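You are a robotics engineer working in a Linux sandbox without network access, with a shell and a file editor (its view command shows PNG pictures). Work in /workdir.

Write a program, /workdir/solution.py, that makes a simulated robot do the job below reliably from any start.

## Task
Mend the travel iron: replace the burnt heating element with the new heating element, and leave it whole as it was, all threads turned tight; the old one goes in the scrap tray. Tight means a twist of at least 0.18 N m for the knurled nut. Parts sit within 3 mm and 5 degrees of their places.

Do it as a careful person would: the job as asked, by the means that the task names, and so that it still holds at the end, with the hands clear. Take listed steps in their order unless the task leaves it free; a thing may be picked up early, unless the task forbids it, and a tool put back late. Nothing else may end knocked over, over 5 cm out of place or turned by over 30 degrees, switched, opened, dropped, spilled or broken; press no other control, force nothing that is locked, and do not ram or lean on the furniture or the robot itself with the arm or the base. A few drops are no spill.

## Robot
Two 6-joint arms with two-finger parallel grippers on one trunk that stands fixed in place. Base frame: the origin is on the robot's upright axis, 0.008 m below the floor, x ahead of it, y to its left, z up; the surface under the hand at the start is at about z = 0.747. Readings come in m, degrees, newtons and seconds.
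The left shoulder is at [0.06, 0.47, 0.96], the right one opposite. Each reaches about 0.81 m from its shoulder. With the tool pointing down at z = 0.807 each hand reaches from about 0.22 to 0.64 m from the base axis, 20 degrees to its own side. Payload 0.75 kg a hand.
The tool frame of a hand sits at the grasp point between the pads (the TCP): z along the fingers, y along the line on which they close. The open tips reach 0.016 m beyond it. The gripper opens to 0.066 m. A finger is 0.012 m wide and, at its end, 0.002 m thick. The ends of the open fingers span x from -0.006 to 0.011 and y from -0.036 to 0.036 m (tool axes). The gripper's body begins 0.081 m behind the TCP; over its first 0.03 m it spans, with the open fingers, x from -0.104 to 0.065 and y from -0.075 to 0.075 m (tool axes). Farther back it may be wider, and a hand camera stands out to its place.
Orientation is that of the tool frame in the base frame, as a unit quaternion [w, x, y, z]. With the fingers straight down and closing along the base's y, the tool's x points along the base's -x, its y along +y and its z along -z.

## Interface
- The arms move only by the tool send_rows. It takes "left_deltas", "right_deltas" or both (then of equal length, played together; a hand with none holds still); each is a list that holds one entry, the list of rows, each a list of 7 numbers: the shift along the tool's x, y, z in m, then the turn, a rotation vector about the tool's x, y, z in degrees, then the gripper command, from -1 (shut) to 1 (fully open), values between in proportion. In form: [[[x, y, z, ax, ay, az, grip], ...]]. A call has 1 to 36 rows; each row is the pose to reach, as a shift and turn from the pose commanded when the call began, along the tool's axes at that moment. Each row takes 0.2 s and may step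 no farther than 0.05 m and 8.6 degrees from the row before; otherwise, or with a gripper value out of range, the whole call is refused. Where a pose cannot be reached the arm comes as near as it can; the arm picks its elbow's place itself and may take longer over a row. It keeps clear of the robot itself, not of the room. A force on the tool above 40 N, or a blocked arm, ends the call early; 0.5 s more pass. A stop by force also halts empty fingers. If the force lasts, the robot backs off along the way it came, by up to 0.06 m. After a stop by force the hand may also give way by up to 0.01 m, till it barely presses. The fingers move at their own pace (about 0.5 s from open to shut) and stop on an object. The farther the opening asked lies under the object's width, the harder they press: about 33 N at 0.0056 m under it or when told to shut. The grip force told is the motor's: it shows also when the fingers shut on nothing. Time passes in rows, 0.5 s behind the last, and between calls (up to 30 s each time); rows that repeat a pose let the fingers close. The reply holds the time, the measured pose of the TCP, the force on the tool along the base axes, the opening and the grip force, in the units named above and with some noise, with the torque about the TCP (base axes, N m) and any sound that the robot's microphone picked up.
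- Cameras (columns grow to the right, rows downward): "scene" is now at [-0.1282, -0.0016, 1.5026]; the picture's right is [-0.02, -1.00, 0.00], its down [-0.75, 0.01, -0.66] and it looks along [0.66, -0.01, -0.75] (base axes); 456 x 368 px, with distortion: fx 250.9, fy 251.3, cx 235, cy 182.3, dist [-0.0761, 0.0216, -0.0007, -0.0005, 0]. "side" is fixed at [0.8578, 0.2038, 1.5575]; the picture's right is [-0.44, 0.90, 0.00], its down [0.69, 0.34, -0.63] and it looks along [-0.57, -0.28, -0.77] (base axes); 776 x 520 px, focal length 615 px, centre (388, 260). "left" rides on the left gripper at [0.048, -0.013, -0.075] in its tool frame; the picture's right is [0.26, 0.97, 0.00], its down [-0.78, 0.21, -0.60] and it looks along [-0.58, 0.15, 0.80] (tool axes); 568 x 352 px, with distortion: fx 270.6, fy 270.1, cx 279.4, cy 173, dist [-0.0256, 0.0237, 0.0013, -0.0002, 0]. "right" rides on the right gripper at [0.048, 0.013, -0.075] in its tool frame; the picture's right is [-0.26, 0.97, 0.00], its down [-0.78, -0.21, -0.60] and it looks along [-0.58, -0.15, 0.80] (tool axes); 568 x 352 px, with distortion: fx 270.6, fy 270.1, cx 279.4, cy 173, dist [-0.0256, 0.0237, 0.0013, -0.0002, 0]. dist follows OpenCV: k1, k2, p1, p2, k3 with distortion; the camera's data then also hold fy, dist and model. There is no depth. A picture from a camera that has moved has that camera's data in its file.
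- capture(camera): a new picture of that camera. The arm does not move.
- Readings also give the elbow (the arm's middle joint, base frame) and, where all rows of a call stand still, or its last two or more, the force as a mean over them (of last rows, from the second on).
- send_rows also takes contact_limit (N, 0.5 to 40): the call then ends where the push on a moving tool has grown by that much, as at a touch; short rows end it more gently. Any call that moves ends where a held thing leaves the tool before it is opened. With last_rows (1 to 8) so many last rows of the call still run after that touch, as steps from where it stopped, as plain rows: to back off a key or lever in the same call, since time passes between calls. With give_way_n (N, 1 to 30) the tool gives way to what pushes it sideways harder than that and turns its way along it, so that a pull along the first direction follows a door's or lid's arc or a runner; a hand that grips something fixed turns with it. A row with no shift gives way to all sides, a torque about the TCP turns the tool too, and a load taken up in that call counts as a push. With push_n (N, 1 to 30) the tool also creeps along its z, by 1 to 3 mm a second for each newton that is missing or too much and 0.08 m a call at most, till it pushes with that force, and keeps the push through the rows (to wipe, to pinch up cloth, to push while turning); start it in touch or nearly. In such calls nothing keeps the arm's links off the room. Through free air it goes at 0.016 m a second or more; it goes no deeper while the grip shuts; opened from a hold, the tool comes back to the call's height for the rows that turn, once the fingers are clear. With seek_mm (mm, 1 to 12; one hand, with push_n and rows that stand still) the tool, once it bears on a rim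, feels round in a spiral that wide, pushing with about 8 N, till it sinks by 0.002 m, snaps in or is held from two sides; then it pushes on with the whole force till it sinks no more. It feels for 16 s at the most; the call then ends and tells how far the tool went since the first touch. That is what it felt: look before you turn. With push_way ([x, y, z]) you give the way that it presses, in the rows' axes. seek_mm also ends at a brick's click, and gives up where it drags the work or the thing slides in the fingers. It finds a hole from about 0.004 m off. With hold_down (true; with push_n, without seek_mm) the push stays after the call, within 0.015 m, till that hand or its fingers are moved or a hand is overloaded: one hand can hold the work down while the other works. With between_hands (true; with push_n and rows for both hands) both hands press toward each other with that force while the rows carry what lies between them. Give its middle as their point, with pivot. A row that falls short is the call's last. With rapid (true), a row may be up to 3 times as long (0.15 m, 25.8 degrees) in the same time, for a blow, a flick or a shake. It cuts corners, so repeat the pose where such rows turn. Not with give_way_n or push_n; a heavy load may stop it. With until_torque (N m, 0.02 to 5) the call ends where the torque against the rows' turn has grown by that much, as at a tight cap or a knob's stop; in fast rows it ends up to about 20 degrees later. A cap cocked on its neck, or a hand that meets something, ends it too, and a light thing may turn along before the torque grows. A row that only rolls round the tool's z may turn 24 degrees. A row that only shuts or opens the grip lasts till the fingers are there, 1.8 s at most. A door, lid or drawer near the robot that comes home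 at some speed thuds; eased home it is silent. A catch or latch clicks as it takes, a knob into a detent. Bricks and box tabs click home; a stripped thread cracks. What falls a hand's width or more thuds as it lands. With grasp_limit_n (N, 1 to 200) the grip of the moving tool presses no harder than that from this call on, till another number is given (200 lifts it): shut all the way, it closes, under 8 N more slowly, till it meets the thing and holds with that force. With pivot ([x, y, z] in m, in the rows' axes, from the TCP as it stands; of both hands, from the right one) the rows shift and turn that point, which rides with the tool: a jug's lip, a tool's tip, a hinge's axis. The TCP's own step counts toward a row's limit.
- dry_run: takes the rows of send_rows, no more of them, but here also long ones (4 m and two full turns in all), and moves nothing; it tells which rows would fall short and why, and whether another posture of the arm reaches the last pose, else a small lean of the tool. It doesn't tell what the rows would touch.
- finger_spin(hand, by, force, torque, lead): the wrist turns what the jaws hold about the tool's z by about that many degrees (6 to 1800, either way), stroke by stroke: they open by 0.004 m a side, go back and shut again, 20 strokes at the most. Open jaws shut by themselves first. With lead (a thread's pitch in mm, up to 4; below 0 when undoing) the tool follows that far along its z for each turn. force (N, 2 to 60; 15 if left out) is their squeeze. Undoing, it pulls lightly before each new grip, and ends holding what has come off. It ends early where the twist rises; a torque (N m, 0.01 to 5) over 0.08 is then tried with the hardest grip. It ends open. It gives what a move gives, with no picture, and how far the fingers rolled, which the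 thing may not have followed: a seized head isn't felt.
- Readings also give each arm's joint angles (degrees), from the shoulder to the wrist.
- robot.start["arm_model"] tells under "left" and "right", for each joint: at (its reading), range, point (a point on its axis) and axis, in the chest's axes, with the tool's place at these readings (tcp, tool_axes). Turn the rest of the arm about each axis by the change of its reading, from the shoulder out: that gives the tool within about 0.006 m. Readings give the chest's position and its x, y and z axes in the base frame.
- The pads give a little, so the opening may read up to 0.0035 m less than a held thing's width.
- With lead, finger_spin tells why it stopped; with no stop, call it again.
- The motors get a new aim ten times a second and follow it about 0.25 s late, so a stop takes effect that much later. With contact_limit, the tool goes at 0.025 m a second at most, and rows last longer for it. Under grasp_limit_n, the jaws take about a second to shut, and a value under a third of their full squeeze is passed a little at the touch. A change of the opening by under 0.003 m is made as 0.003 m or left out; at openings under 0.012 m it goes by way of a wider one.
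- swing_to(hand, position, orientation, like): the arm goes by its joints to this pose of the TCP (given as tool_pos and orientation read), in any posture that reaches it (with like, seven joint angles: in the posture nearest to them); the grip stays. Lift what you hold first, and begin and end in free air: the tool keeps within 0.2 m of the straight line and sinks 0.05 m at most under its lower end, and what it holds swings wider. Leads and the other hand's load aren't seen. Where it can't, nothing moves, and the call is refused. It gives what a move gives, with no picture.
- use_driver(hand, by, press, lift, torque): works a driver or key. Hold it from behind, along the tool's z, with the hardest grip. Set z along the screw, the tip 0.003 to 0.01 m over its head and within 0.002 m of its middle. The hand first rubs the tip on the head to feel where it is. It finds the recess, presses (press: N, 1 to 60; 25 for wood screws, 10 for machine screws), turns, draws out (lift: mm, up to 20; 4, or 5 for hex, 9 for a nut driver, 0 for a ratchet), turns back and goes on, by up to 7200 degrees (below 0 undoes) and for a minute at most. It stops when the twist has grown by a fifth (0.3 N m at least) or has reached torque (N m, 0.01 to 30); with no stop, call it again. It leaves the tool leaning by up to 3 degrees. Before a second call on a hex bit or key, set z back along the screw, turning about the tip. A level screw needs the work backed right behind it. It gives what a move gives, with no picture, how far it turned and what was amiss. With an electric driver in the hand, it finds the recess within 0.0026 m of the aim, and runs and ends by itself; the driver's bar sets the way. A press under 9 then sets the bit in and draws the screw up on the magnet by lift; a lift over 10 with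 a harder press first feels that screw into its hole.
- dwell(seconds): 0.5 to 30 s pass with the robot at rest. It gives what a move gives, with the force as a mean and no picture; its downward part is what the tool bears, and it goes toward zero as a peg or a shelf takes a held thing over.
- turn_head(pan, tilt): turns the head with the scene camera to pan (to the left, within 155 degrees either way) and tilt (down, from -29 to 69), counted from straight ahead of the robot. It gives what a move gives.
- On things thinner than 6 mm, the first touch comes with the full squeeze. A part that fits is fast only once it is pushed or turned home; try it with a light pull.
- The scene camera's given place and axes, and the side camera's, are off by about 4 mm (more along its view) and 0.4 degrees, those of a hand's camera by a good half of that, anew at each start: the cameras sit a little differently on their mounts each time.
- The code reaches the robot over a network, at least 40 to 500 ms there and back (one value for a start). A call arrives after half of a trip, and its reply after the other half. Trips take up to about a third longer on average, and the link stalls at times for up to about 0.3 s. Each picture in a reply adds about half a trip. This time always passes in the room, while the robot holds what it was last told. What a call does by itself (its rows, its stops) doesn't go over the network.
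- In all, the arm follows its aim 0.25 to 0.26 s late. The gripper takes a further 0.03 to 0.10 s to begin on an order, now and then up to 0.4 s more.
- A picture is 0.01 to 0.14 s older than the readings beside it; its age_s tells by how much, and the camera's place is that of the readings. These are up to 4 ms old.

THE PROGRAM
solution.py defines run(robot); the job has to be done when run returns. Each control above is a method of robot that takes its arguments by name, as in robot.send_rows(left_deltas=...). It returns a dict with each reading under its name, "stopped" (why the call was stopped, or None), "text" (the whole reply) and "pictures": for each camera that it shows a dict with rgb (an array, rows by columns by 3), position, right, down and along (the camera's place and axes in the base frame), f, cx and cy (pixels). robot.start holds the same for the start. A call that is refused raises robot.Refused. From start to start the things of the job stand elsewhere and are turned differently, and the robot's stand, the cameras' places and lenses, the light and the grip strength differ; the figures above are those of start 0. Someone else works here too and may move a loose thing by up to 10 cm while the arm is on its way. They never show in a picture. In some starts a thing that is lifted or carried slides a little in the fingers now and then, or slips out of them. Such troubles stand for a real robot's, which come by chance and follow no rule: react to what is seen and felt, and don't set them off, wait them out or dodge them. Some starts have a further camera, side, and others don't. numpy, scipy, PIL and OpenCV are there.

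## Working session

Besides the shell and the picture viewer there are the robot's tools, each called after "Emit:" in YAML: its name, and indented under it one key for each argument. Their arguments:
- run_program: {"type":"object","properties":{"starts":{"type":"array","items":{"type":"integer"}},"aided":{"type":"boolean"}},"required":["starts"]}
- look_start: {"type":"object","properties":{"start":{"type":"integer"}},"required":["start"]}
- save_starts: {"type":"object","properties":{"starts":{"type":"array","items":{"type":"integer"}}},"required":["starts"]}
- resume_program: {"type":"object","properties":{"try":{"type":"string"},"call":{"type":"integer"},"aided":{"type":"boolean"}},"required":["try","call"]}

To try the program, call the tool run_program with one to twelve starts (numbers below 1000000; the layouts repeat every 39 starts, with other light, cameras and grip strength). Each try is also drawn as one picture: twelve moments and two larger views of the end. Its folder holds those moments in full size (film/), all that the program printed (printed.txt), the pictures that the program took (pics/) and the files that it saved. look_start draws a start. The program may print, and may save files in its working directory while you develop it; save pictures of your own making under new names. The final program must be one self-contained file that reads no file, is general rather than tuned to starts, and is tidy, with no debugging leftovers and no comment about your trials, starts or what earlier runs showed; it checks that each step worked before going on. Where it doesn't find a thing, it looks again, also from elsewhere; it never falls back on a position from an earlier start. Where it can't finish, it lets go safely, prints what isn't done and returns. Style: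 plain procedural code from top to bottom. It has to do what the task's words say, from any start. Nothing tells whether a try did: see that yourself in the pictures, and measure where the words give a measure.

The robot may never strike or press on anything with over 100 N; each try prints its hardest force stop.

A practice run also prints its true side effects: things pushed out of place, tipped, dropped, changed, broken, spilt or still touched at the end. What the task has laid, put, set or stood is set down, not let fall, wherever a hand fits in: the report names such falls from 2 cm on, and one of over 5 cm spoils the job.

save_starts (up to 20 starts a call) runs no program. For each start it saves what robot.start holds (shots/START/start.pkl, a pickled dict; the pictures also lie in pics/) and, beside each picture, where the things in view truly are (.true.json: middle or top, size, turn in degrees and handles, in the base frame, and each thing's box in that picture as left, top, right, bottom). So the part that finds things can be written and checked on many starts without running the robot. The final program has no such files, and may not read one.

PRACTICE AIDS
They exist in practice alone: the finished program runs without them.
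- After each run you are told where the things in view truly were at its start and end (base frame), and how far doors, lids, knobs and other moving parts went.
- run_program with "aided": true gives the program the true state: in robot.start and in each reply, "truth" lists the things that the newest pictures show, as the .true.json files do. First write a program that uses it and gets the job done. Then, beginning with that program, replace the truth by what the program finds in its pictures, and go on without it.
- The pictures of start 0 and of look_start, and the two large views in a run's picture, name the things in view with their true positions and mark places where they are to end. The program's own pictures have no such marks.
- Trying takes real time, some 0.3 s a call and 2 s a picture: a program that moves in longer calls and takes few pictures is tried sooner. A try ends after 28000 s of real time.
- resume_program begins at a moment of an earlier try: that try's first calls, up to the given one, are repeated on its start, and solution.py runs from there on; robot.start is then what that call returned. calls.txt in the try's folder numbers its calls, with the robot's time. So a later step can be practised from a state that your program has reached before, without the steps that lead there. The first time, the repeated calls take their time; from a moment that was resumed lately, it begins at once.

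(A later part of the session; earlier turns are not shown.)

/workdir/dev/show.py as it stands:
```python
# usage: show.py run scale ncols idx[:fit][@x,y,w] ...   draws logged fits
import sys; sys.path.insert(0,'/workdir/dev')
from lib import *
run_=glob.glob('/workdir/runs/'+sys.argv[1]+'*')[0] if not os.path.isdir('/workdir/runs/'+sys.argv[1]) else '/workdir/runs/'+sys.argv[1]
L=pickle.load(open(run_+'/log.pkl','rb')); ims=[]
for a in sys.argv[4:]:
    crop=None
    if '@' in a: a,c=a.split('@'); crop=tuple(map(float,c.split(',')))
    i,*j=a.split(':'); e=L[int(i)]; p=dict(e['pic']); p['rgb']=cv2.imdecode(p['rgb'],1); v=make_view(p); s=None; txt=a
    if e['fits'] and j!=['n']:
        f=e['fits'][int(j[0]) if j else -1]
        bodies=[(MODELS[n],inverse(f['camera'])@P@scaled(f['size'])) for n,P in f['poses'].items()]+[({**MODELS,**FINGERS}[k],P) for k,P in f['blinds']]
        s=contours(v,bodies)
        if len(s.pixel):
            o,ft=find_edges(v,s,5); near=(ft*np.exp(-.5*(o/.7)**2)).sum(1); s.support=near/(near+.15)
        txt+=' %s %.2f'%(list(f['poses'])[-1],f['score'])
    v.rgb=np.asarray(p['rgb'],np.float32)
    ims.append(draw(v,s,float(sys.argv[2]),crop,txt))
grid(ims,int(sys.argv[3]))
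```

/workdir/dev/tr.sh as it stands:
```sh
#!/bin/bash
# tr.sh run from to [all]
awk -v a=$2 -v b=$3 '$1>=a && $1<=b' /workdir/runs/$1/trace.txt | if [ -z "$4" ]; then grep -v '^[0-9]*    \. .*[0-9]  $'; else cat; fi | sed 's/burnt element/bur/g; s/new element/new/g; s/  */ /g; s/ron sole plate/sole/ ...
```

```bash
cd /workdir; grep -a "STEP\|TROUBLE\|CAUGHT\|END\|HEARD" runs/022_start17/trace.txt | cut -c1-110| tr '\n' ';'; echo; dev/tr.sh 022_start17 170 400 | grep -v "true sole\|candidate\|take_hold\|lift\|CAUGHT" | cut -c1-125
```

```text
0 STEP 0 search sole;11 STEP 1 calibrate nut;38 STEP 2 survey new element;49 STEP 3 take_off handle;70    . send_ r t205 [342.5 -17.  788. ] q5 -55.1 F [0.9, -2.9, 24.2] Mz 0.28 op5.3 0.0  HEARD pop;89 STEP 4 take_off nut;152 STEP 5 take_off hood;171 STEP 6 scrap burnt element;191 STEP 7 put_on new element;200 TROUBLE stopped in row 8 (right hand): the held thing left the tool; the commanded pose is now the measure;200 CAUGHT stopped in row 8 (right hand): the held thing left the tool; the commanded pose is now the measured;208 STEP 7 put_on new element;241 STEP 8 put_on hood;279 STEP 9 put_on nut;282 TROUBLE the nut is not where it was;282 CAUGHT the nut is not where it was;286 STEP 9 put_on nut;286 TROUBLE there is no way to carry the nut;286 CAUGHT there is no way to carry the nut;286 STEP 9 put_on nut;286 TROUBLE there is no way to carry the nut;286 CAUGHT there is no way to carry the nut;287 END wall 624 cpu 36 pics 61;
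171 fit 34 hood 0.82 [ 1.6 -1.4 1. 0.4 0. 0.1] tilt0.4 ERR [5.6 0.6 1.3] 0 t0
171 fit 34 hood 0.81 [ 1.7 -1.8 0.2 0. -0. -0.1] tilt0.0 ERR [5.7 0.2 0.5] -0 t0
171 STEP 6 scrap bur
171 find_tray 
178 fit 37 sole+bur 0.64 [-0.1 1.2 -0.1 0. 0. 0.2] tilt0.1 ERR [5.6 0.9 0.1] -0 t0
180 home_in miss [-0.1 0.7 -0.2 0. 0.4 -0.1] trim [0. 0. 0. 0. 0. 0.] q [ 56.4 39.1 84.5 -1.6 57.2 -23.1]
184 fit 38 bur 0.56 [-0.3 0. 0. 0. 0. -0. ] tilt0.5 ERR [5.1 0.3 0.8] -0 t0
184 fit 38 bur 0.57 [-0.3 0.2 0.1 -0. -0.1 0. ] tilt0.5 ERR [5. 0.5 0.9] -0 t0
184 set_down left 
186 fit 39 bur 0.54 [-0. -0.1 0. 0.1 0. -0. ] tilt0.4 ERR [5.9 0.3 1.5] -0 t1
186 fit 39 bur 0.50 [ 1.2 -6.2 -1.6 3. 0.4 0.4] tilt2.6 ERR [ 7.2 -5.8 -0.1] 0 t1
191 fit 40 bur 0.56 [ 2.7 -7.3 -0.9 4.8 3.1 0.7] tilt5.8 ERR [ 7.8 -5.2 -1.7] -0 t0
191 STEP 7 put_on new
195 fit 41 new 0.65 [-0.1 -1.7 1.8 -0.7 2.3 1.1] tilt2.0 ERR [ 3.1 -1.7 -0.3] -0 t1
197 home_in miss [-0.5 0.3 0.3 0. -0.1 0.2] trim [0. 0. 0. 0. 0. 0.] q [ 29.4 28.3 106. 13.2 53.1 -120.2]
200 . r t496 [ 382. -250.2 805. ] q5 -120.1 F [3.0, 3.3, -0.4] Mz -0.01 op0.0 25.8 STOP stopped in row 8 (right hand): the he
200 TROUBLE stopped in row 8 (right hand): the held thing left the tool; the commanded pose is now the measured one
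200 recover 
202 search new
208 fit 43 new 0.64 [-0.1 0.8 -0.2 0.2 -3.9 -1.2] tilt0.7 ERR [ 3.3 0.4 -2.5] -0 t0
208 STEP 7 put_on new
211 fit 44 new 0.61 [ 0. -1.7 1.7 -0.4 0.9 0.5] tilt0.4 ERR [ 3.3 -1.3 -0.8] 0 t0
213 home_in miss [-0.4 -0.1 -0.5 -0.2 0.2 0.1] trim [0. 0. 0. 0. 0. 0.] q [ 32.9 25.4 110.8 14.5 47.5 -113. ]
217 fit 45 new 0.62 [-0.5 0.6 0.5 0.4 0.3 0.3] tilt0.7 ERR [ 3.1 -0.6 -0.8] 0 t0
217 fit 45 new 0.65 [-0.4 0.3 1.5 0. -0.1 0.2] tilt0.9 ERR [ 3.1 -0.9 0.2] 0 t0
220 fit 46 new 0.57 [-0.1 -0.1 0.2 -0.1 -0. 0.1] tilt11.9 ERR [4.9 0.7 0.9] -1 t12
220 fit 46 new 0.61 [-0.2 -0.2 1.2 -0.6 -0.6 -0. ] tilt12.6 ERR [4.9 0.6 1.9] -1 t12
220 fit 46 sole 0.67 [ 0.3 0.6 -0.1 -0. 0. -0. ] tilt0.1 ERR [ 7. -0.5 -0. ] -0 t0
222 fit 47 new 0.62 [ 0.2 -0.2 0.1 -0. -0. -0.1] tilt0.2 ERR [ 4.8 -1.1 0.8] -0 t0
222 fit 47 new 0.64 [-0. -0.2 0.8 -0.6 -0.5 -0.2] tilt0.9 ERR [ 4.7 -1. 1.5] -0 t0
227 home_in miss [-0.4 0. 0.4 0.1 0.1 0.1] trim [ 0.2 1.4 2.1 0.2 -0.1 0. ] q [ 61. 54.2 49.2 6.9 68.1 -45.3]
228 true eating element [0.33, 0.069, 0.811] -77.0 1 [0.803, 0.819]
229 down to 40 [-0.7 -0.6 42.9 0. -0. -0. ]
230 down to 34 [ 0.1 -1.5 35. 0. -0. -0. ]
231 down to 28 [ 0.8 -2. 26.8 -0.2 -0.3 -0.1]
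232 down to 22 [-0.1 -1. 22.4 -0.1 -0.1 -0.1]
233 down to 16 [ 0.6 -1.7 15.6 -0.2 -0.3 -0.1]
234 down to 10 [ 0.2 -1.2 10.3 -0.1 -0.3 -0.1]
235 down to 4 [ 0.2 -1.1 3.2 -0.1 -0.3 -0.1]
236 down to -2 [-0.4 -0.7 1.4 0. -0.2 -0.1]
237 down to -8 [-1.3 0. 1.4 0.1 0.1 -0.2]
238 true eating element [0.33, 0.07, 0.764] -77.0 1 [0.756, 0.772]
241 true eating element [0.33, 0.07, 0.763] -77.0 0 [0.756, 0.77]
241 STEP 8 put_on hood
245 fit 51 hood 0.82 [-0.2 0.3 0.7 0.4 -0.1 0.1] tilt0.4 ERR [5.5 0.5 1.2] 0 t0
245 fit 51 hood 0.81 [-0. -0.1 0.2 0. -0. -0. ] tilt0.0 ERR [5.7 0.2 0.5] -0 t0
251 home_in miss [-0.1 0.5 -0.7 -0.1 0. -0.2] trim [2.4 0.8 0.3 0. 0.2 0.2] q [ 12.1 27.3 104.7 -1.2 48.9 -70.2]
255 fit 52 hood 0.73 [ 0.2 0.3 0.3 -0.1 -0.1 0.1] tilt0.6 ERR [5.6 0.4 1. ] -0 t1
255 fit 52 hood 0.77 [-0. 0.9 1.1 0.1 -0.2 0.2] tilt0.5 ERR [5.4 1. 1.8] 0 t1
258 fit 53 hood 0.75 [-0.1 0.2 0.3 0.1 -0. 0.1] tilt0.6 ERR [ 5.7 -0.9 -0.5] -1 t1
258 fit 53 hood 0.77 [-0.2 0.6 0.9 0.2 -0. 0.2] tilt0.6 ERR [ 5.6 -0.5 0.1] -1 t1
258 fit 53 sole+new 0.64 [ 1.2 1.4 -0.2 0. 0. -0.2] tilt0.1 ERR [ 7.1 -0.1 -0.2] -0 t0
260 fit 54 hood 0.77 [-0.1 0.3 0.2 0.1 0. 0.1] tilt0.1 ERR [ 5.6 -0.4 0.2] -0 t0
260 fit 54 hood 0.78 [-0.2 0.5 0.6 0.1 0.1 0.1] tilt0.0 ERR [ 5.5 -0.1 0.6] -0 t0
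268 home_in miss [ 0.3 0.5 -0. 0.1 0.1 0.4] trim [ 4.6 0.6 2.7 -0.1 -0.2 0.1] q [ 56.4 36.7 81.4 -1.2 62.8 -24.1]
269 true avel iron hood [0.331, 0.064, 0.806] -78.0 0 [0.788, 0.824]
270 down to 24 [ 0.6 -0.6 26.8 0. -0.1 0.3]
271 down to 18 [ 0.1 -0.7 17.9 -0.1 0.2 0.1]
272 down to 12 [ 0.6 -0.3 12.5 0. 0.1 0.1]
273 down to 6 [-0. -0. 6.4 0.1 0.1 0. ]
274 down to 0 [ 0.2 -0.3 0.4 -0.1 0.1 0. ]
275 down to -6 [ 0.7 0.1 0.1 0.2 -0. 0. ]
276 true avel iron hood [0.332, 0.064, 0.773] -77.0 0 [0.756, 0.791]
279 true avel iron hood [0.33, 0.063, 0.773] -77.0 0 [0.756, 0.791]
279 STEP 9 put_on nut
282 fit 58 nut 0.15 [ 3.6 -6.9 -5.1 4.1 0.7 -0. ] tilt4.2 ERR [ 8.3 -7.4 -5.2] 26 t0
282 fit 58 nut 0.13 [ 3.5 -8.7 -0. 0. 0. 0.9] tilt0.0 ERR [ 8.2 -9.2 -0.1] 27 t0
282 TROUBLE the nut is not where it was
282 recover 
282 search nut
286 fit 60 nut 0.56 [ 2.5 -0.8 -3.9 -3.3 3. 1.6] tilt104.0 ERR [ 1.8 -1.1 5.6] -126 t0
286 fit 60 nut 0.47 [ 2.7 -0.1 0. -0. 0. 0.4] tilt90.0 ERR [ 2. -0.4 6.5] -129 t0
286 fit 60 nut 0.47 [ 0.1 0.6 0. -0. 0. -0.2] tilt90.0 ERR [ 2. -0.4 6.5] -128 t0
286 STEP 9 put_on nut
286 TROUBLE there is no way to carry the nut
286 recover 
286 STEP 9 put_on nut
286 TROUBLE there is no way to carry the nut
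287 END wall 624 cpu 36 pics 61
```

```bash
cd /workdir && grep -a "STEP\|TROUBLE\|END\|HEARD\|calib " runs/022_start0/trace.txt | cut -c1-110| tr '\n' ';'; echo; dev/tr.sh 022_start0 200 400 | grep -v "candidate\|take_hold\|lift\|CAUGHT" | cut -c1-125;  dev/tr.sh 022_start17 283 285; dev/tr.sh 022_start17 144 152 | cut -c1-120; python3 dev/show.py 022_start17 0.75 3 46 48 53 55 58:0 60
```

```text
0 STEP 0 search sole;13 STEP 1 calibrate nut;39  calib size 0.9590 table 0.7455 [-0.6  0.1 -0.5  1.7  1.5 -1.5] [-0.1  0.2 -0.4 -0.4  1.9 -2.9];39 STEP 2 survey new element;50 STEP 3 take_off handle;61    . send_ r t185 [387.6  -0.4 842.1] q5 -22.1 F [-1.1, -1.9, -5.2] Mz -0.02 op20.4 32.9  HEARD pop;76 STEP 4 take_off nut;144 STEP 5 take_off hood;160 STEP 6 scrap burnt element;181 STEP 7 put_on new element;214 STEP 8 put_on hood;217 TROUBLE the hood is not where it was;222 STEP 8 put_on hood;230 TROUBLE stopped in row 7 (right hand): the held thing left the tool; the commanded pose is now the measure;238 STEP 8 put_on hood;263 STEP 9 put_on nut;271 TROUBLE the nut has slid in the fingers;277 END wall 585 cpu 40 pics 66;
201 home_in miss [-0.4 0.2 -0.2 0.1 -0. 0. ] trim [ 0.1 0.7 0.9 -0. -0.1 0. ] q [ 54.5 50.5 55.6 0.4 72.1 -23.3]
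202 true sole [0.386, -0.019, 0.775] -99.0 0 [0.747, 0.802]
202 true eating element [0.388, -0.014, 0.812] -99.0 0 [0.805, 0.818]
203 down to 38 [-0.8 0.1 41.3 0. -0.1 0.2]
204 down to 32 [-0.4 -0.3 31.9 -0. -0.1 0.2]
205 down to 26 [-0.2 -0.2 25.7 -0. -0.1 0.2]
206 down to 20 [-0.1 -0.2 20.2 -0. -0.1 0.2]
207 down to 14 [ 0.3 -0.1 13.6 -0. -0.1 0. ]
208 down to 8 [ 0. -0. 7.2 -0. -0.1 0. ]
209 down to 2 [-0.1 0.2 1.5 -0. -0.1 0. ]
210 down to -4 [-0.5 0.1 0.8 -0. -0.1 0.2]
211 true sole [0.387, -0.018, 0.775] -99.0 0 [0.747, 0.802]
211 true eating element [0.388, -0.013, 0.765] -99.0 0 [0.759, 0.772]
214 true sole [0.386, -0.018, 0.775] -99.0 0 [0.747, 0.802]
214 true eating element [0.388, -0.013, 0.765] -99.0 0 [0.759, 0.772]
214 STEP 8 put_on hood
217 fit 49 hood 0.06 [ 9.5 -1.8 10.3 -12. -1.9 -4.3] tilt12.2 ERR [-83.5 -9.5 8.2] -5 t0
217 fit 49 hood 0.04 [ 9. -23. 0. -0. 0. 8.5] tilt0.0 ERR [-84. -30.7 -2.4] 8 t0
217 TROUBLE the hood is not where it was
217 recover 
217 search hood
222 fit 51 hood 0.75 [-1.7 -1.8 1.8 0.3 1.2 0.2] tilt0.3 ERR [-4. -2.4 -1.1] -0 t0
222 fit 51 hood 0.74 [-1.2 -1.9 0.3 0. -0. 0.3] tilt0.0 ERR [-3.5 -2.4 -2.2] -0 t0
222 STEP 8 put_on hood
225 fit 52 hood 0.79 [0. 1.1 1.1 0.5 0.1 0.1] tilt0.5 ERR [-3.5 -1.3 -1.1] -0 t0
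225 fit 52 hood 0.78 [-0.1 0.9 0.4 -0. 0. 0.2] tilt0.0 ERR [-3.6 -1.5 -2. ] 0 t0
227 home_in miss [ 0.5 0.2 1.7 -0.1 -0.2 0. ] trim [0. 0. 0. 0. 0. 0.] q [ 32.4 60. 41.6 0.5 76.9 135.2]
230 . r t535 [ 556.8 -151.6 807.6] q5 135.2 F [11.5, 7.5, -1.2] Mz 0.0 op0.0 26.1 STOP stopped in row 7 (right hand): the hel
230 TROUBLE stopped in row 7 (right hand): the held thing left the tool; the commanded pose is now the measured one
230 recover 
232 search hood
238 fit 54 hood 0.75 [-0.6 -0.7 1.1 0.5 0.1 0.2] tilt0.4 ERR [-3.5 -2.4 -1.2] -0 t0
238 fit 54 hood 0.74 [-0.1 -0.7 0.2 -0. -0. 0.4] tilt0.0 ERR [-3.1 -2.5 -2.2] -0 t0
238 STEP 8 put_on hood
241 fit 55 hood 0.79 [0.2 0.9 0.9 0.5 0.1 0.1] tilt0.5 ERR [-2.9 -1.5 -1.2] -0 t0
241 fit 55 hood 0.78 [ 0.1 0.7 0.3 -0. 0. 0.1] tilt0.0 ERR [-3. -1.7 -2.1] -0 t0
245 home_in miss [-0.7 -0.2 -1.4 0.1 0.2 -0.3] trim [ 0.5 0.4 2.5 0.1 -0.2 0.1] q [ 32.6 59.4 42.1 0.2 76.7 136.2]
249 fit 56 hood 0.69 [ 1.1 -0.8 0.2 -0. 0. 0. ] tilt1.0 ERR [-3.7 -1.5 -1.6] -0 t1
249 fit 56 hood 0.75 [ 1.2 -0.5 1. 0.5 0.4 -0.1] tilt1.3 ERR [-3.6 -1.3 -0.8] -0 t1
252 fit 57 hood 0.70 [-0.2 0.1 0.1 0. 0. -0.1] tilt0.2 ERR [-2.9 -1.3 -2.1] 0 t0
252 fit 57 hood 0.71 [-0.2 -0.1 0.4 -0.2 0.3 -0.1] tilt0.6 ERR [-2.9 -1.5 -1.7] 0 t0
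252 fit 57 sole+new 0.65 [ 1.3 1.4 -0.2 0. 0. 0.1] tilt0.0 ERR [-0.3 -1.4 -2.3] -0 t0
254 fit 58 hood 0.70 [ 0.1 -0.1 0. -0. 0. -0.1] tilt0.1 ERR [-2.2 -1.9 -2.3] -0 t0
254 fit 58 hood 0.72 [-0. -0.2 0.3 -0. 0.7 -0. ] tilt0.7 ERR [-2.3 -2. -2.1] -0 t0
256 home_in miss [-0.3 0.1 0.7 0.2 0.3 0.3] trim [ 0.4 1.2 1.6 -0. -0.2 -0.2] q [ 54.2 49.1 57.2 0.3 72.2 -24.2]
257 true sole [0.386, -0.018, 0.775] -99.0 0 [0.747, 0.802]
257 true avel iron hood [0.389, -0.018, 0.806] -99.0 1 [0.789, 0.823]
258 down to 23 [-2.1 2.1 28.1 0.6 0.3 -0.2]
259 down to 17 [-3.2 2.8 27.7 0.7 0.6 -0.2]
260 true sole [0.386, -0.018, 0.775] -99.0 0 [0.747, 0.802]
260 true avel iron hood [0.391, -0.015, 0.803] -99.0 1 [0.784, 0.821]
263 true sole [0.387, -0.018, 0.775] -99.0 0 [0.747, 0.802]
263 true avel iron hood [0.41, -0.03, 0.786] -105.0 40 [0.747, 0.826]
263 STEP 9 put_on nut
265 fit 62 nut 0.60 [ 0.3 1.3 -1.5 3.7 7. 0.1] tilt6.2 ERR [-2.5 -0.8 -5.7] -152 t0
265 fit 62 nut 0.56 [ 1.3 0. -0. 0. 0. -0.5] tilt0.0 ERR [-1.4 -2. -2.3] -153 t0
265 fit 62 nut 0.56 [ 1.1 -1.3 -0. 0. 0. -0.5] tilt0.0 ERR [-1.4 -2. -2.3] -152 t0
267 home_in miss [-0.4 -0.6 -0.8 -0.3 0.5 -0.3] trim [0. 0. 0. 0. 0. 0.] q [ 41. 26.8 110.8 9.4 39.4 -113. ]
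271 fit 63 nut 0.13 [-0.9 -0.1 0.1 0. -0. 0.1] tilt5.9 ERR [-2. 3.6 -6.1] -152 t3
271 fit 63 nut 0.24 [-4.4 1.7 -5. 5.9 10.2 0.8] tilt17.2 ERR [ -5.6 5.4 -11.1] -150 t3
271 TROUBLE the nut has slid in the fingers
271 recover 
271 park right
271 set_down right 
273 fit 64 nut 0.11 [-0.8 0.2 0. 0. 0. 0.1] tilt0.3 ERR [-0.6 4.1 -5.7] -152 t5
273 fit 64 nut 0.20 [-4.7 2.2 -6.4 4.1 7.1 0.2] tilt8.0 ERR [ -4.5 6.1 -12.1] -152 t5
273 recover 
273 park right
273 set_down right 
275 fit 65 nut 0.11 [-0.8 0.1 0. 0. 0. 0.1] tilt0.3 ERR [-0.6 4. -5.7] -152 t5
275 fit 65 nut 0.21 [-4.5 2. -6.3 5.5 9.4 0.2] tilt10.7 ERR [ -4.3 5.9 -12. ] -152 t5
277 END wall 585 cpu 40 pics 66
284 candidate 0.43 0.70 [264.1 449.4 759.7]
284 candidate 0.36 0.65 [242.1 449.3 796.3]
284 candidate 0.49 0.72 [264.1 449.3 759.8]
284 candidate 0.39 0.57 [243.2 449.2 794.9]
284 candidate 0.56 0.72 [264.3 449.7 760.4]
284 candidate 0.44 0.66 [242.1 453. 795.6]
284 candidate 0.48 0.69 [264.2 449.7 760.5]
284 candidate 0.38 0.66 [242.2 453. 795.5]
284 candidate 0.49 0.76 [272.9 448.4 745. ]
284 candidate 0.30 0.57 [245.2 449.4 787.8]
144 fit 28 nut 0.58 [-0.1 1.2 -0. 0. 0. -0. ] tilt0.0 ERR [ 4.9 -0.9 0.1] 27 t0
144 fit 28 nut 0.67 [-0.3 1.4 -0.7 5.1 0.9 0. ] tilt5.1 ERR [ 4.7 -0.7 -0.7] 27 t0
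144 park left
144 set_down left 
147 fit 29 nut 0.59 [-0.1 -0.1 0. 0. 0. 0. ] tilt0.4 ERR [ 5.4 -0.4 -0. ] 27 t5
147 fit 29 nut 0.59 [-0.2 -0.2 0.3 0.1 0. -0. ] tilt0.4 ERR [ 5.3 -0.4 0.2] 27 t5
152 fit 30 nut 0.52 [ 0. -0.2 -1. 1.8 -2.6 0.2] tilt3.2 ERR [ 5. -0.2 -1.1] 26 t0
152 fit 30 nut 0.52 [-0.3 -0.5 -0. 0. -0. -0.2] tilt0.0 ERR [ 4.7 -0.5 -0.1] 26 t0
152 STEP 5 take_off hood
152 take_hold left hood 
```

View /tmp/z.png

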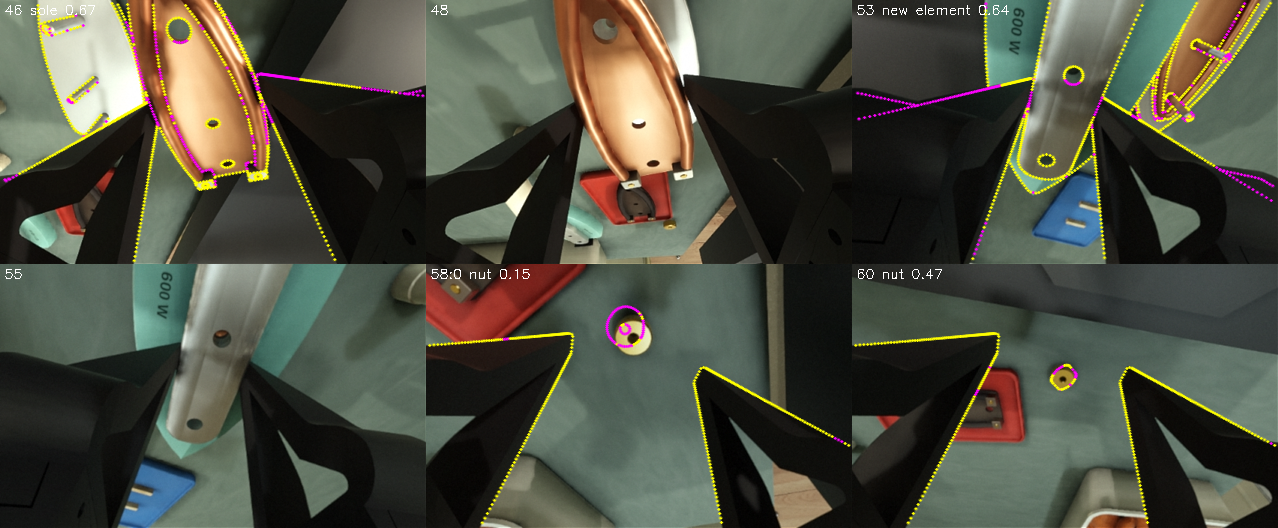

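```bash
cd /workdir && wc -l src/* dev/*.py && cat src/a_geometry.py src/b_mesh.py src/c_models.py
```

```text
   99 src/a_geometry.py
   62 src/b_mesh.py
   75 src/c_models.py
  153 src/d_vision.py
  136 src/e_arms.py
  128 src/f_seeing.py
  210 src/g_planning.py
  241 src/h_handling.py
  166 src/i_finding.py
   71 src/j_job.py
   21 dev/aided.py
   91 dev/base0.py
   18 dev/build.py
   27 dev/bundle.py
   28 dev/collect.py
   30 dev/colours.py
   31 dev/fit1.py
   33 dev/lib.py
   22 dev/mkviews.py
   10 dev/mont.py
   58 dev/offline.py
   15 dev/pack.py
   58 dev/shape.py
   19 dev/show.py
   12 dev/t_map.py
    9 dev/t_pull.py
   20 dev/t_rec.py
   10 dev/t_spot.py
   76 dev/trace.py
 1929 total
"""Mend the travel iron: swap its burnt heating element for the new one.

The iron is a stack on the three pins of its sole plate: element, hood, knurled
nut, handle. The arms' readings are too rough for these fits, so every part is
located by laying the contours of a model over the hand cameras' pictures.

Poses are 4 x 4 matrices in metres; angles are in degrees.
"""
from itertools import cycle, product
from types import SimpleNamespace as Record

import cv2
import numpy as np
from scipy.optimize import least_squares
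from scipy.spatial import cKDTree
from scipy.spatial.transform import Rotation

UP = np.array([0.0, 0.0, 1.0])
HANDS = ("left", "right")


class Trouble(Exception):
    """A step could not be done."""


# ---------------------------------------------------------------- poses

def shift(x, y, z):
    pose = np.eye(4)
    pose[:3, 3] = x, y, z
    return pose


def turn(axis, angle):
    """A turn about the x, y or z axis."""
    i, j = {"x": (1, 2), "y": (2, 0), "z": (0, 1)}[axis]
    c, s = np.cos(np.radians(angle)), np.sin(np.radians(angle))
    pose = np.eye(4)
    pose[i, i], pose[i, j], pose[j, i], pose[j, j] = c, -s, s, c
    return pose


def to_pose(step):
    """The pose given by a shift and a rotation vector."""
    pose = shift(*step[:3])
    pose[:3, :3] = cv2.Rodrigues(np.radians(np.asarray(step[3:6], float)))[0]
    return pose


def to_step(pose):
    return np.r_[pose[:3, 3], Rotation.from_matrix(pose[:3, :3]).as_rotvec(degrees=True)]


def inverse(pose):
    return np.linalg.inv(pose)


def scaled(size):
    return np.diag([size, size, size, 1.0])


def apply(pose, points):
    return np.asarray(points) @ pose[:3, :3].T + pose[:3, 3]


def length(vectors):
    return np.linalg.norm(vectors, axis=-1)


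def wrap(angle):
    return (angle + 180) % 360 - 180


def bearing(vector):
    return np.degrees(np.arctan2(vector[1], vector[0]))


def yaw_of(pose):
    return bearing(pose[:2, 0])


def tilt_of(pose):
    return np.degrees(np.arccos(np.clip(pose[2, 2], -1, 1)))


def raised(pose, height):
    return shift(0, 0, height) @ pose


def gap(pose, goal):
    """Shift and turn from pose to goal, along the base axes."""
    return np.r_[goal[:3, 3] - pose[:3, 3], to_step(goal @ inverse(pose))[3:]]


def nudged(pose, step):
    """The pose after a shift, and a turn about its own origin, along the base axes."""
    return shift(*pose[:3, 3]) @ to_pose(step) @ shift(*-pose[:3, 3]) @ pose


# ---------------------------------------------------------------- models

def mesh(*solids):
    """Join solids, each (material, rings in mm[, rings that show as creases])."""
    points, faces, face_stuff, edges, sides, creased = [], [], [], [], [], []
    for stuff, rings, *creases in solids:
        rings = np.array(rings, float) / 1000
        m, n = rings.shape[:2]
        index = sum(map(len, points)) + np.arange(m * n).reshape(m, n)
        onward, ahead = np.roll(index, -1, 1), np.roll(rings, -1, 1)
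        points += [rings.reshape(-1, 3), rings[[0, -1]].mean(1)]
        hubs = np.repeat(index.max() + np.array([[1], [2]]), n, 1)
        for corners in ((index[:-1], onward[:-1], onward[1:]), (index[:-1], onward[1:], index[1:]),
                        (onward[0], index[0], hubs[0]), (index[-1], onward[-1], hubs[1])):
            faces.append(np.stack(corners, -1).reshape(-1, 3))
            face_stuff += [list(COLOURS).index(stuff)] * len(faces[-1])
        caps = np.cross(rings, ahead).sum(1, keepdims=True).repeat(n, 1)
        walls = np.cross(ahead[1:] - rings[:-1], rings[1:] - ahead[:-1])
        normals = np.concatenate([-caps[:1], walls, caps[-1:]])
        edges += [np.stack([index, onward], -1), np.stack([index[:-1], index[1:]], -1)]
        sides += [np.stack([normals[:-1], normals[1:]], 2), np.stack([walls, np.roll(walls, 1, 1)], 2)]
        creased += [np.repeat(np.isin(np.arange(m), creases), n), np.zeros((m - 1) * n, bool)]
    return Record(points=np.vstack(points), faces=np.vstack(faces), stuff=np.array(face_stuff),
                  edges=np.vstack([e.reshape(-1, 2) for e in edges]), creased=np.concatenate(creased),
                  sides=np.vstack([s.reshape(-1, 2, 3) for s in sides]))


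def lathe(x, y, profile, corners=20):
    """Rings about an upright axis, from (radius, z) pairs."""
    a = np.arange(corners) * 2 * np.pi / corners
    return np.array([np.c_[x + r * np.cos(a), y + r * np.sin(a), np.full(corners, z)] for r, z in profile])


def rounded_box(x0, x1, y0, y1, radius, z, corners=4):
    a = np.linspace(0, np.pi / 2, corners)
    hubs = [(x1 - radius, y1 - radius), (x0 + radius, y1 - radius),
            (x0 + radius, y0 + radius), (x1 - radius, y0 + radius)]
    return np.vstack([np.c_[x + radius * np.cos(a + i * np.pi / 2), y + radius * np.sin(a + i * np.pi / 2),
                            np.full(corners, z)] for i, (x, y) in enumerate(hubs)])


def flank(heel, nose, half, z, belly, power, waist, tip, corner):
    """The right half of a flat-iron outline, from the heel to the nose."""
    rear, front = np.linspace(heel + corner, belly, 4)[:-1], np.linspace(belly, nose, 14)
    rear_half = half * (1 - waist * ((belly - rear) / (belly - heel)) ** 2)
    front_half = half - (half - tip) * ((front - belly) / (nose - belly)) ** power
    x = np.r_[heel, rear, front]
    return np.c_[x, -np.r_[rear_half[0] - corner, rear_half, front_half], np.full(len(x), z)]


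def outline(*shape):
    side = flank(*shape)
    return np.vstack([side, side[::-1] * [1, -1, 1]])


def tube(path, radius):
    along = np.gradient(path, axis=0)
    across = np.cross(UP, along / length(along)[:, None])
    a = np.arange(10)[:, None] * np.pi / 5
    return [p + radius * (np.cos(a) * side + np.sin(a) * UP) for p, side in zip(path, across)]


# Tint of each material against the table (see tint): mean and spread. Things lie on the first three.
COLOURS = {
    "table": ((0, 0, 0), (0.35, 0.04, 0.06)),
    "red": ((-0.35, 1.1, -0.06), (0.3, 0.14, 0.18)),
    "blue": ((-0.2, -0.32, 0.52), (0.35, 0.09, 0.1)),
    "teal": ((0.15, -0.28, 0.04), (0.4, 0.09, 0.07)),
    "steel": ((0.3, 0.15, 0.07), (0.4, 0.05, 0.08)),
    "brass": ((-0.3, 0.4, -0.95), (0.4, 0.13, 0.3)),
    "cream": ((0.45, 0.16, -0.02), (0.33, 0.04, 0.08)),
    "copper": ((0.1, 0.55, -0.28), (0.5, 0.19, 0.17)),
    "cloth": ((-0.45, 0.78, -0.45), (0.4, 0.14, 0.18)),
    "soot": ((-0.8, 0.28, 0.1), (0.3, 0.12, 0.12)),
    "black": ((-1.5, 0.14, 0.05), (0.4, 0.15, 0.15)),
    "hole": ((-0.6, 0.1, 0.1), (0.4, 0.4, 0.4)),
}
TINTS, TINT_SPREADS = (np.array(column) for column in zip(*COLOURS.values()))
TABLE_TINT = np.array([4.7, -0.11, -0.13])
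REAR_PIN, FRONT_PIN = -43.4, 52.5


def iron_outline(heel, nose, half, z):
    return outline(heel, nose, half, z, heel + 0.228 * (nose - heel), 2.73, 0.129, 3.2, 6.3)


def holes(z, outer, middle):
    return [("hole", lathe(x, 0, [(r, z), (r, z + 0.05)], 14))
            for x, r in ((REAR_PIN, outer), (0, middle), (FRONT_PIN, outer))]


def element_model(metal, ceramic):
    plate = [outline(-57.8, 81.9, 29.5, z, -28.5, 2.57, 0.089, 3.5, 2.6) for z in (12.1, 15.6)]
    rim = tube(outline(-47.6, 72.2, 24.2, 19.4, -21.4, 2.4, 0.063, 5, 0)[1:-1], 4.1)
    blocks = [(ceramic, [rounded_box(-57.3, -46.6, y - 6.4, y + 6.4, 0.5, z, 2) for z in (15.6, 24.4)], 1)
              for y in (-19.1, 19.1)]
    contacts = [("brass", lathe(-51.9, y, [(2.1, 24.4), (2.1, 25.5)], 10)) for y in (-19.1, 19.1)]
    return mesh((metal, plate), (metal, rim), *blocks, *contacts, *holes(15.6, 4.6, 3.8))


def finger_model(side):
    wedge = np.array([[(28.4, 7.3, -65.6), (28.4, 28.5, -65.6), (-28.1, 28.5, -65.6), (-28.1, 7.3, -65.6)],
                      [(9.4, 0.1, 16), (9.4, 2.1, 16), (-0.4, 2.1, 16), (-0.4, 0.1, 16)]])
    hub = lathe(-44, 0, [(20, 9), (20, 45)], 12)[..., [1, 2, 0]]
    return mesh(*[("black", (rings * [1, side, 1])[:, ::side]) for rings in (wedge, hub)])


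# All parts share one frame, in which they sit assembled: origin under the stud, x to the nose, z up.
MODELS = {
    "sole": mesh(("steel", [iron_outline(-72.8, 106.8, 44.8, 0), iron_outline(-73, 107, 45, 10.5),
                            iron_outline(-71.5, 105.5, 43.5, 12)], 1),
                 ("steel", lathe(0, 0, [(3.05, 11), (3.05, 55.5), (2, 57)], 12), 2),
                 *[("steel", lathe(x, 0, [(4.1, 11), (4.1, 54.1), (2.3, 55.9)], 12), 2)
                   for x in (REAR_PIN, FRONT_PIN)]),
    "burnt element": element_model("soot", "soot"),
    "new element": element_model("copper", "cream"),
    "hood": mesh(("teal", [iron_outline(-71.5, 105.5, 43.5, 12.1), iron_outline(-70.6, 102.5, 41.6, 28.1),
                           iron_outline(-69.7, 96.1, 40.6, 30)]),
                 ("steel", [rounded_box(-60.6 + c, 69.8 - c, c - 16, 16 - c, 14.2 - c, z, 6)
                            for c, z in ((0, 40.1), (0, 40.8), (0.9, 41.7))]),
                 ("black", [rounded_box(-67.2, -62.6, -19.7, 19.7, 1, z, 2) for z in (30, 45.7)]),
                 *holes(41.7, 4.7, 4.1)),
    "nut": mesh(("brass", lathe(0, 0, [(12, 42), (13, 43), (13, 54), (12, 55)], 28)),
                ("hole", lathe(0, 0, [(3.5, 55), (3.5, 55.05)], 14))),
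    "handle": mesh(("cream", lathe(0, 94.1, [(7.8, -64), (11.1, -60.3), (12.1, -32), (12.5, 0), (12.1, 32),
                                             (11.1, 60.3), (7.8, 64)])[..., [2, 0, 1]] + [4.5, 0, 0]),
                   *[("cream", lathe(x, 0, [(11.4, 42.4), (11.4, 57), (10.3, 58), (10.3, 88)]))
                     for x in (REAR_PIN, FRONT_PIN)]),
}
MIDDLES = {name: (model.points.min(0) + model.points.max(0)) / 2 for name, model in MODELS.items()}
# The ways in which a part can lie on the table.
FACES = {name: [np.eye(4)] for name in MODELS}
FACES["handle"] += [turn("x", 91), turn("x", -91)]
FACES["nut"] += [turn("y", 90)]
FINGERS = {side: finger_model(side) for side in (1, -1)}
```

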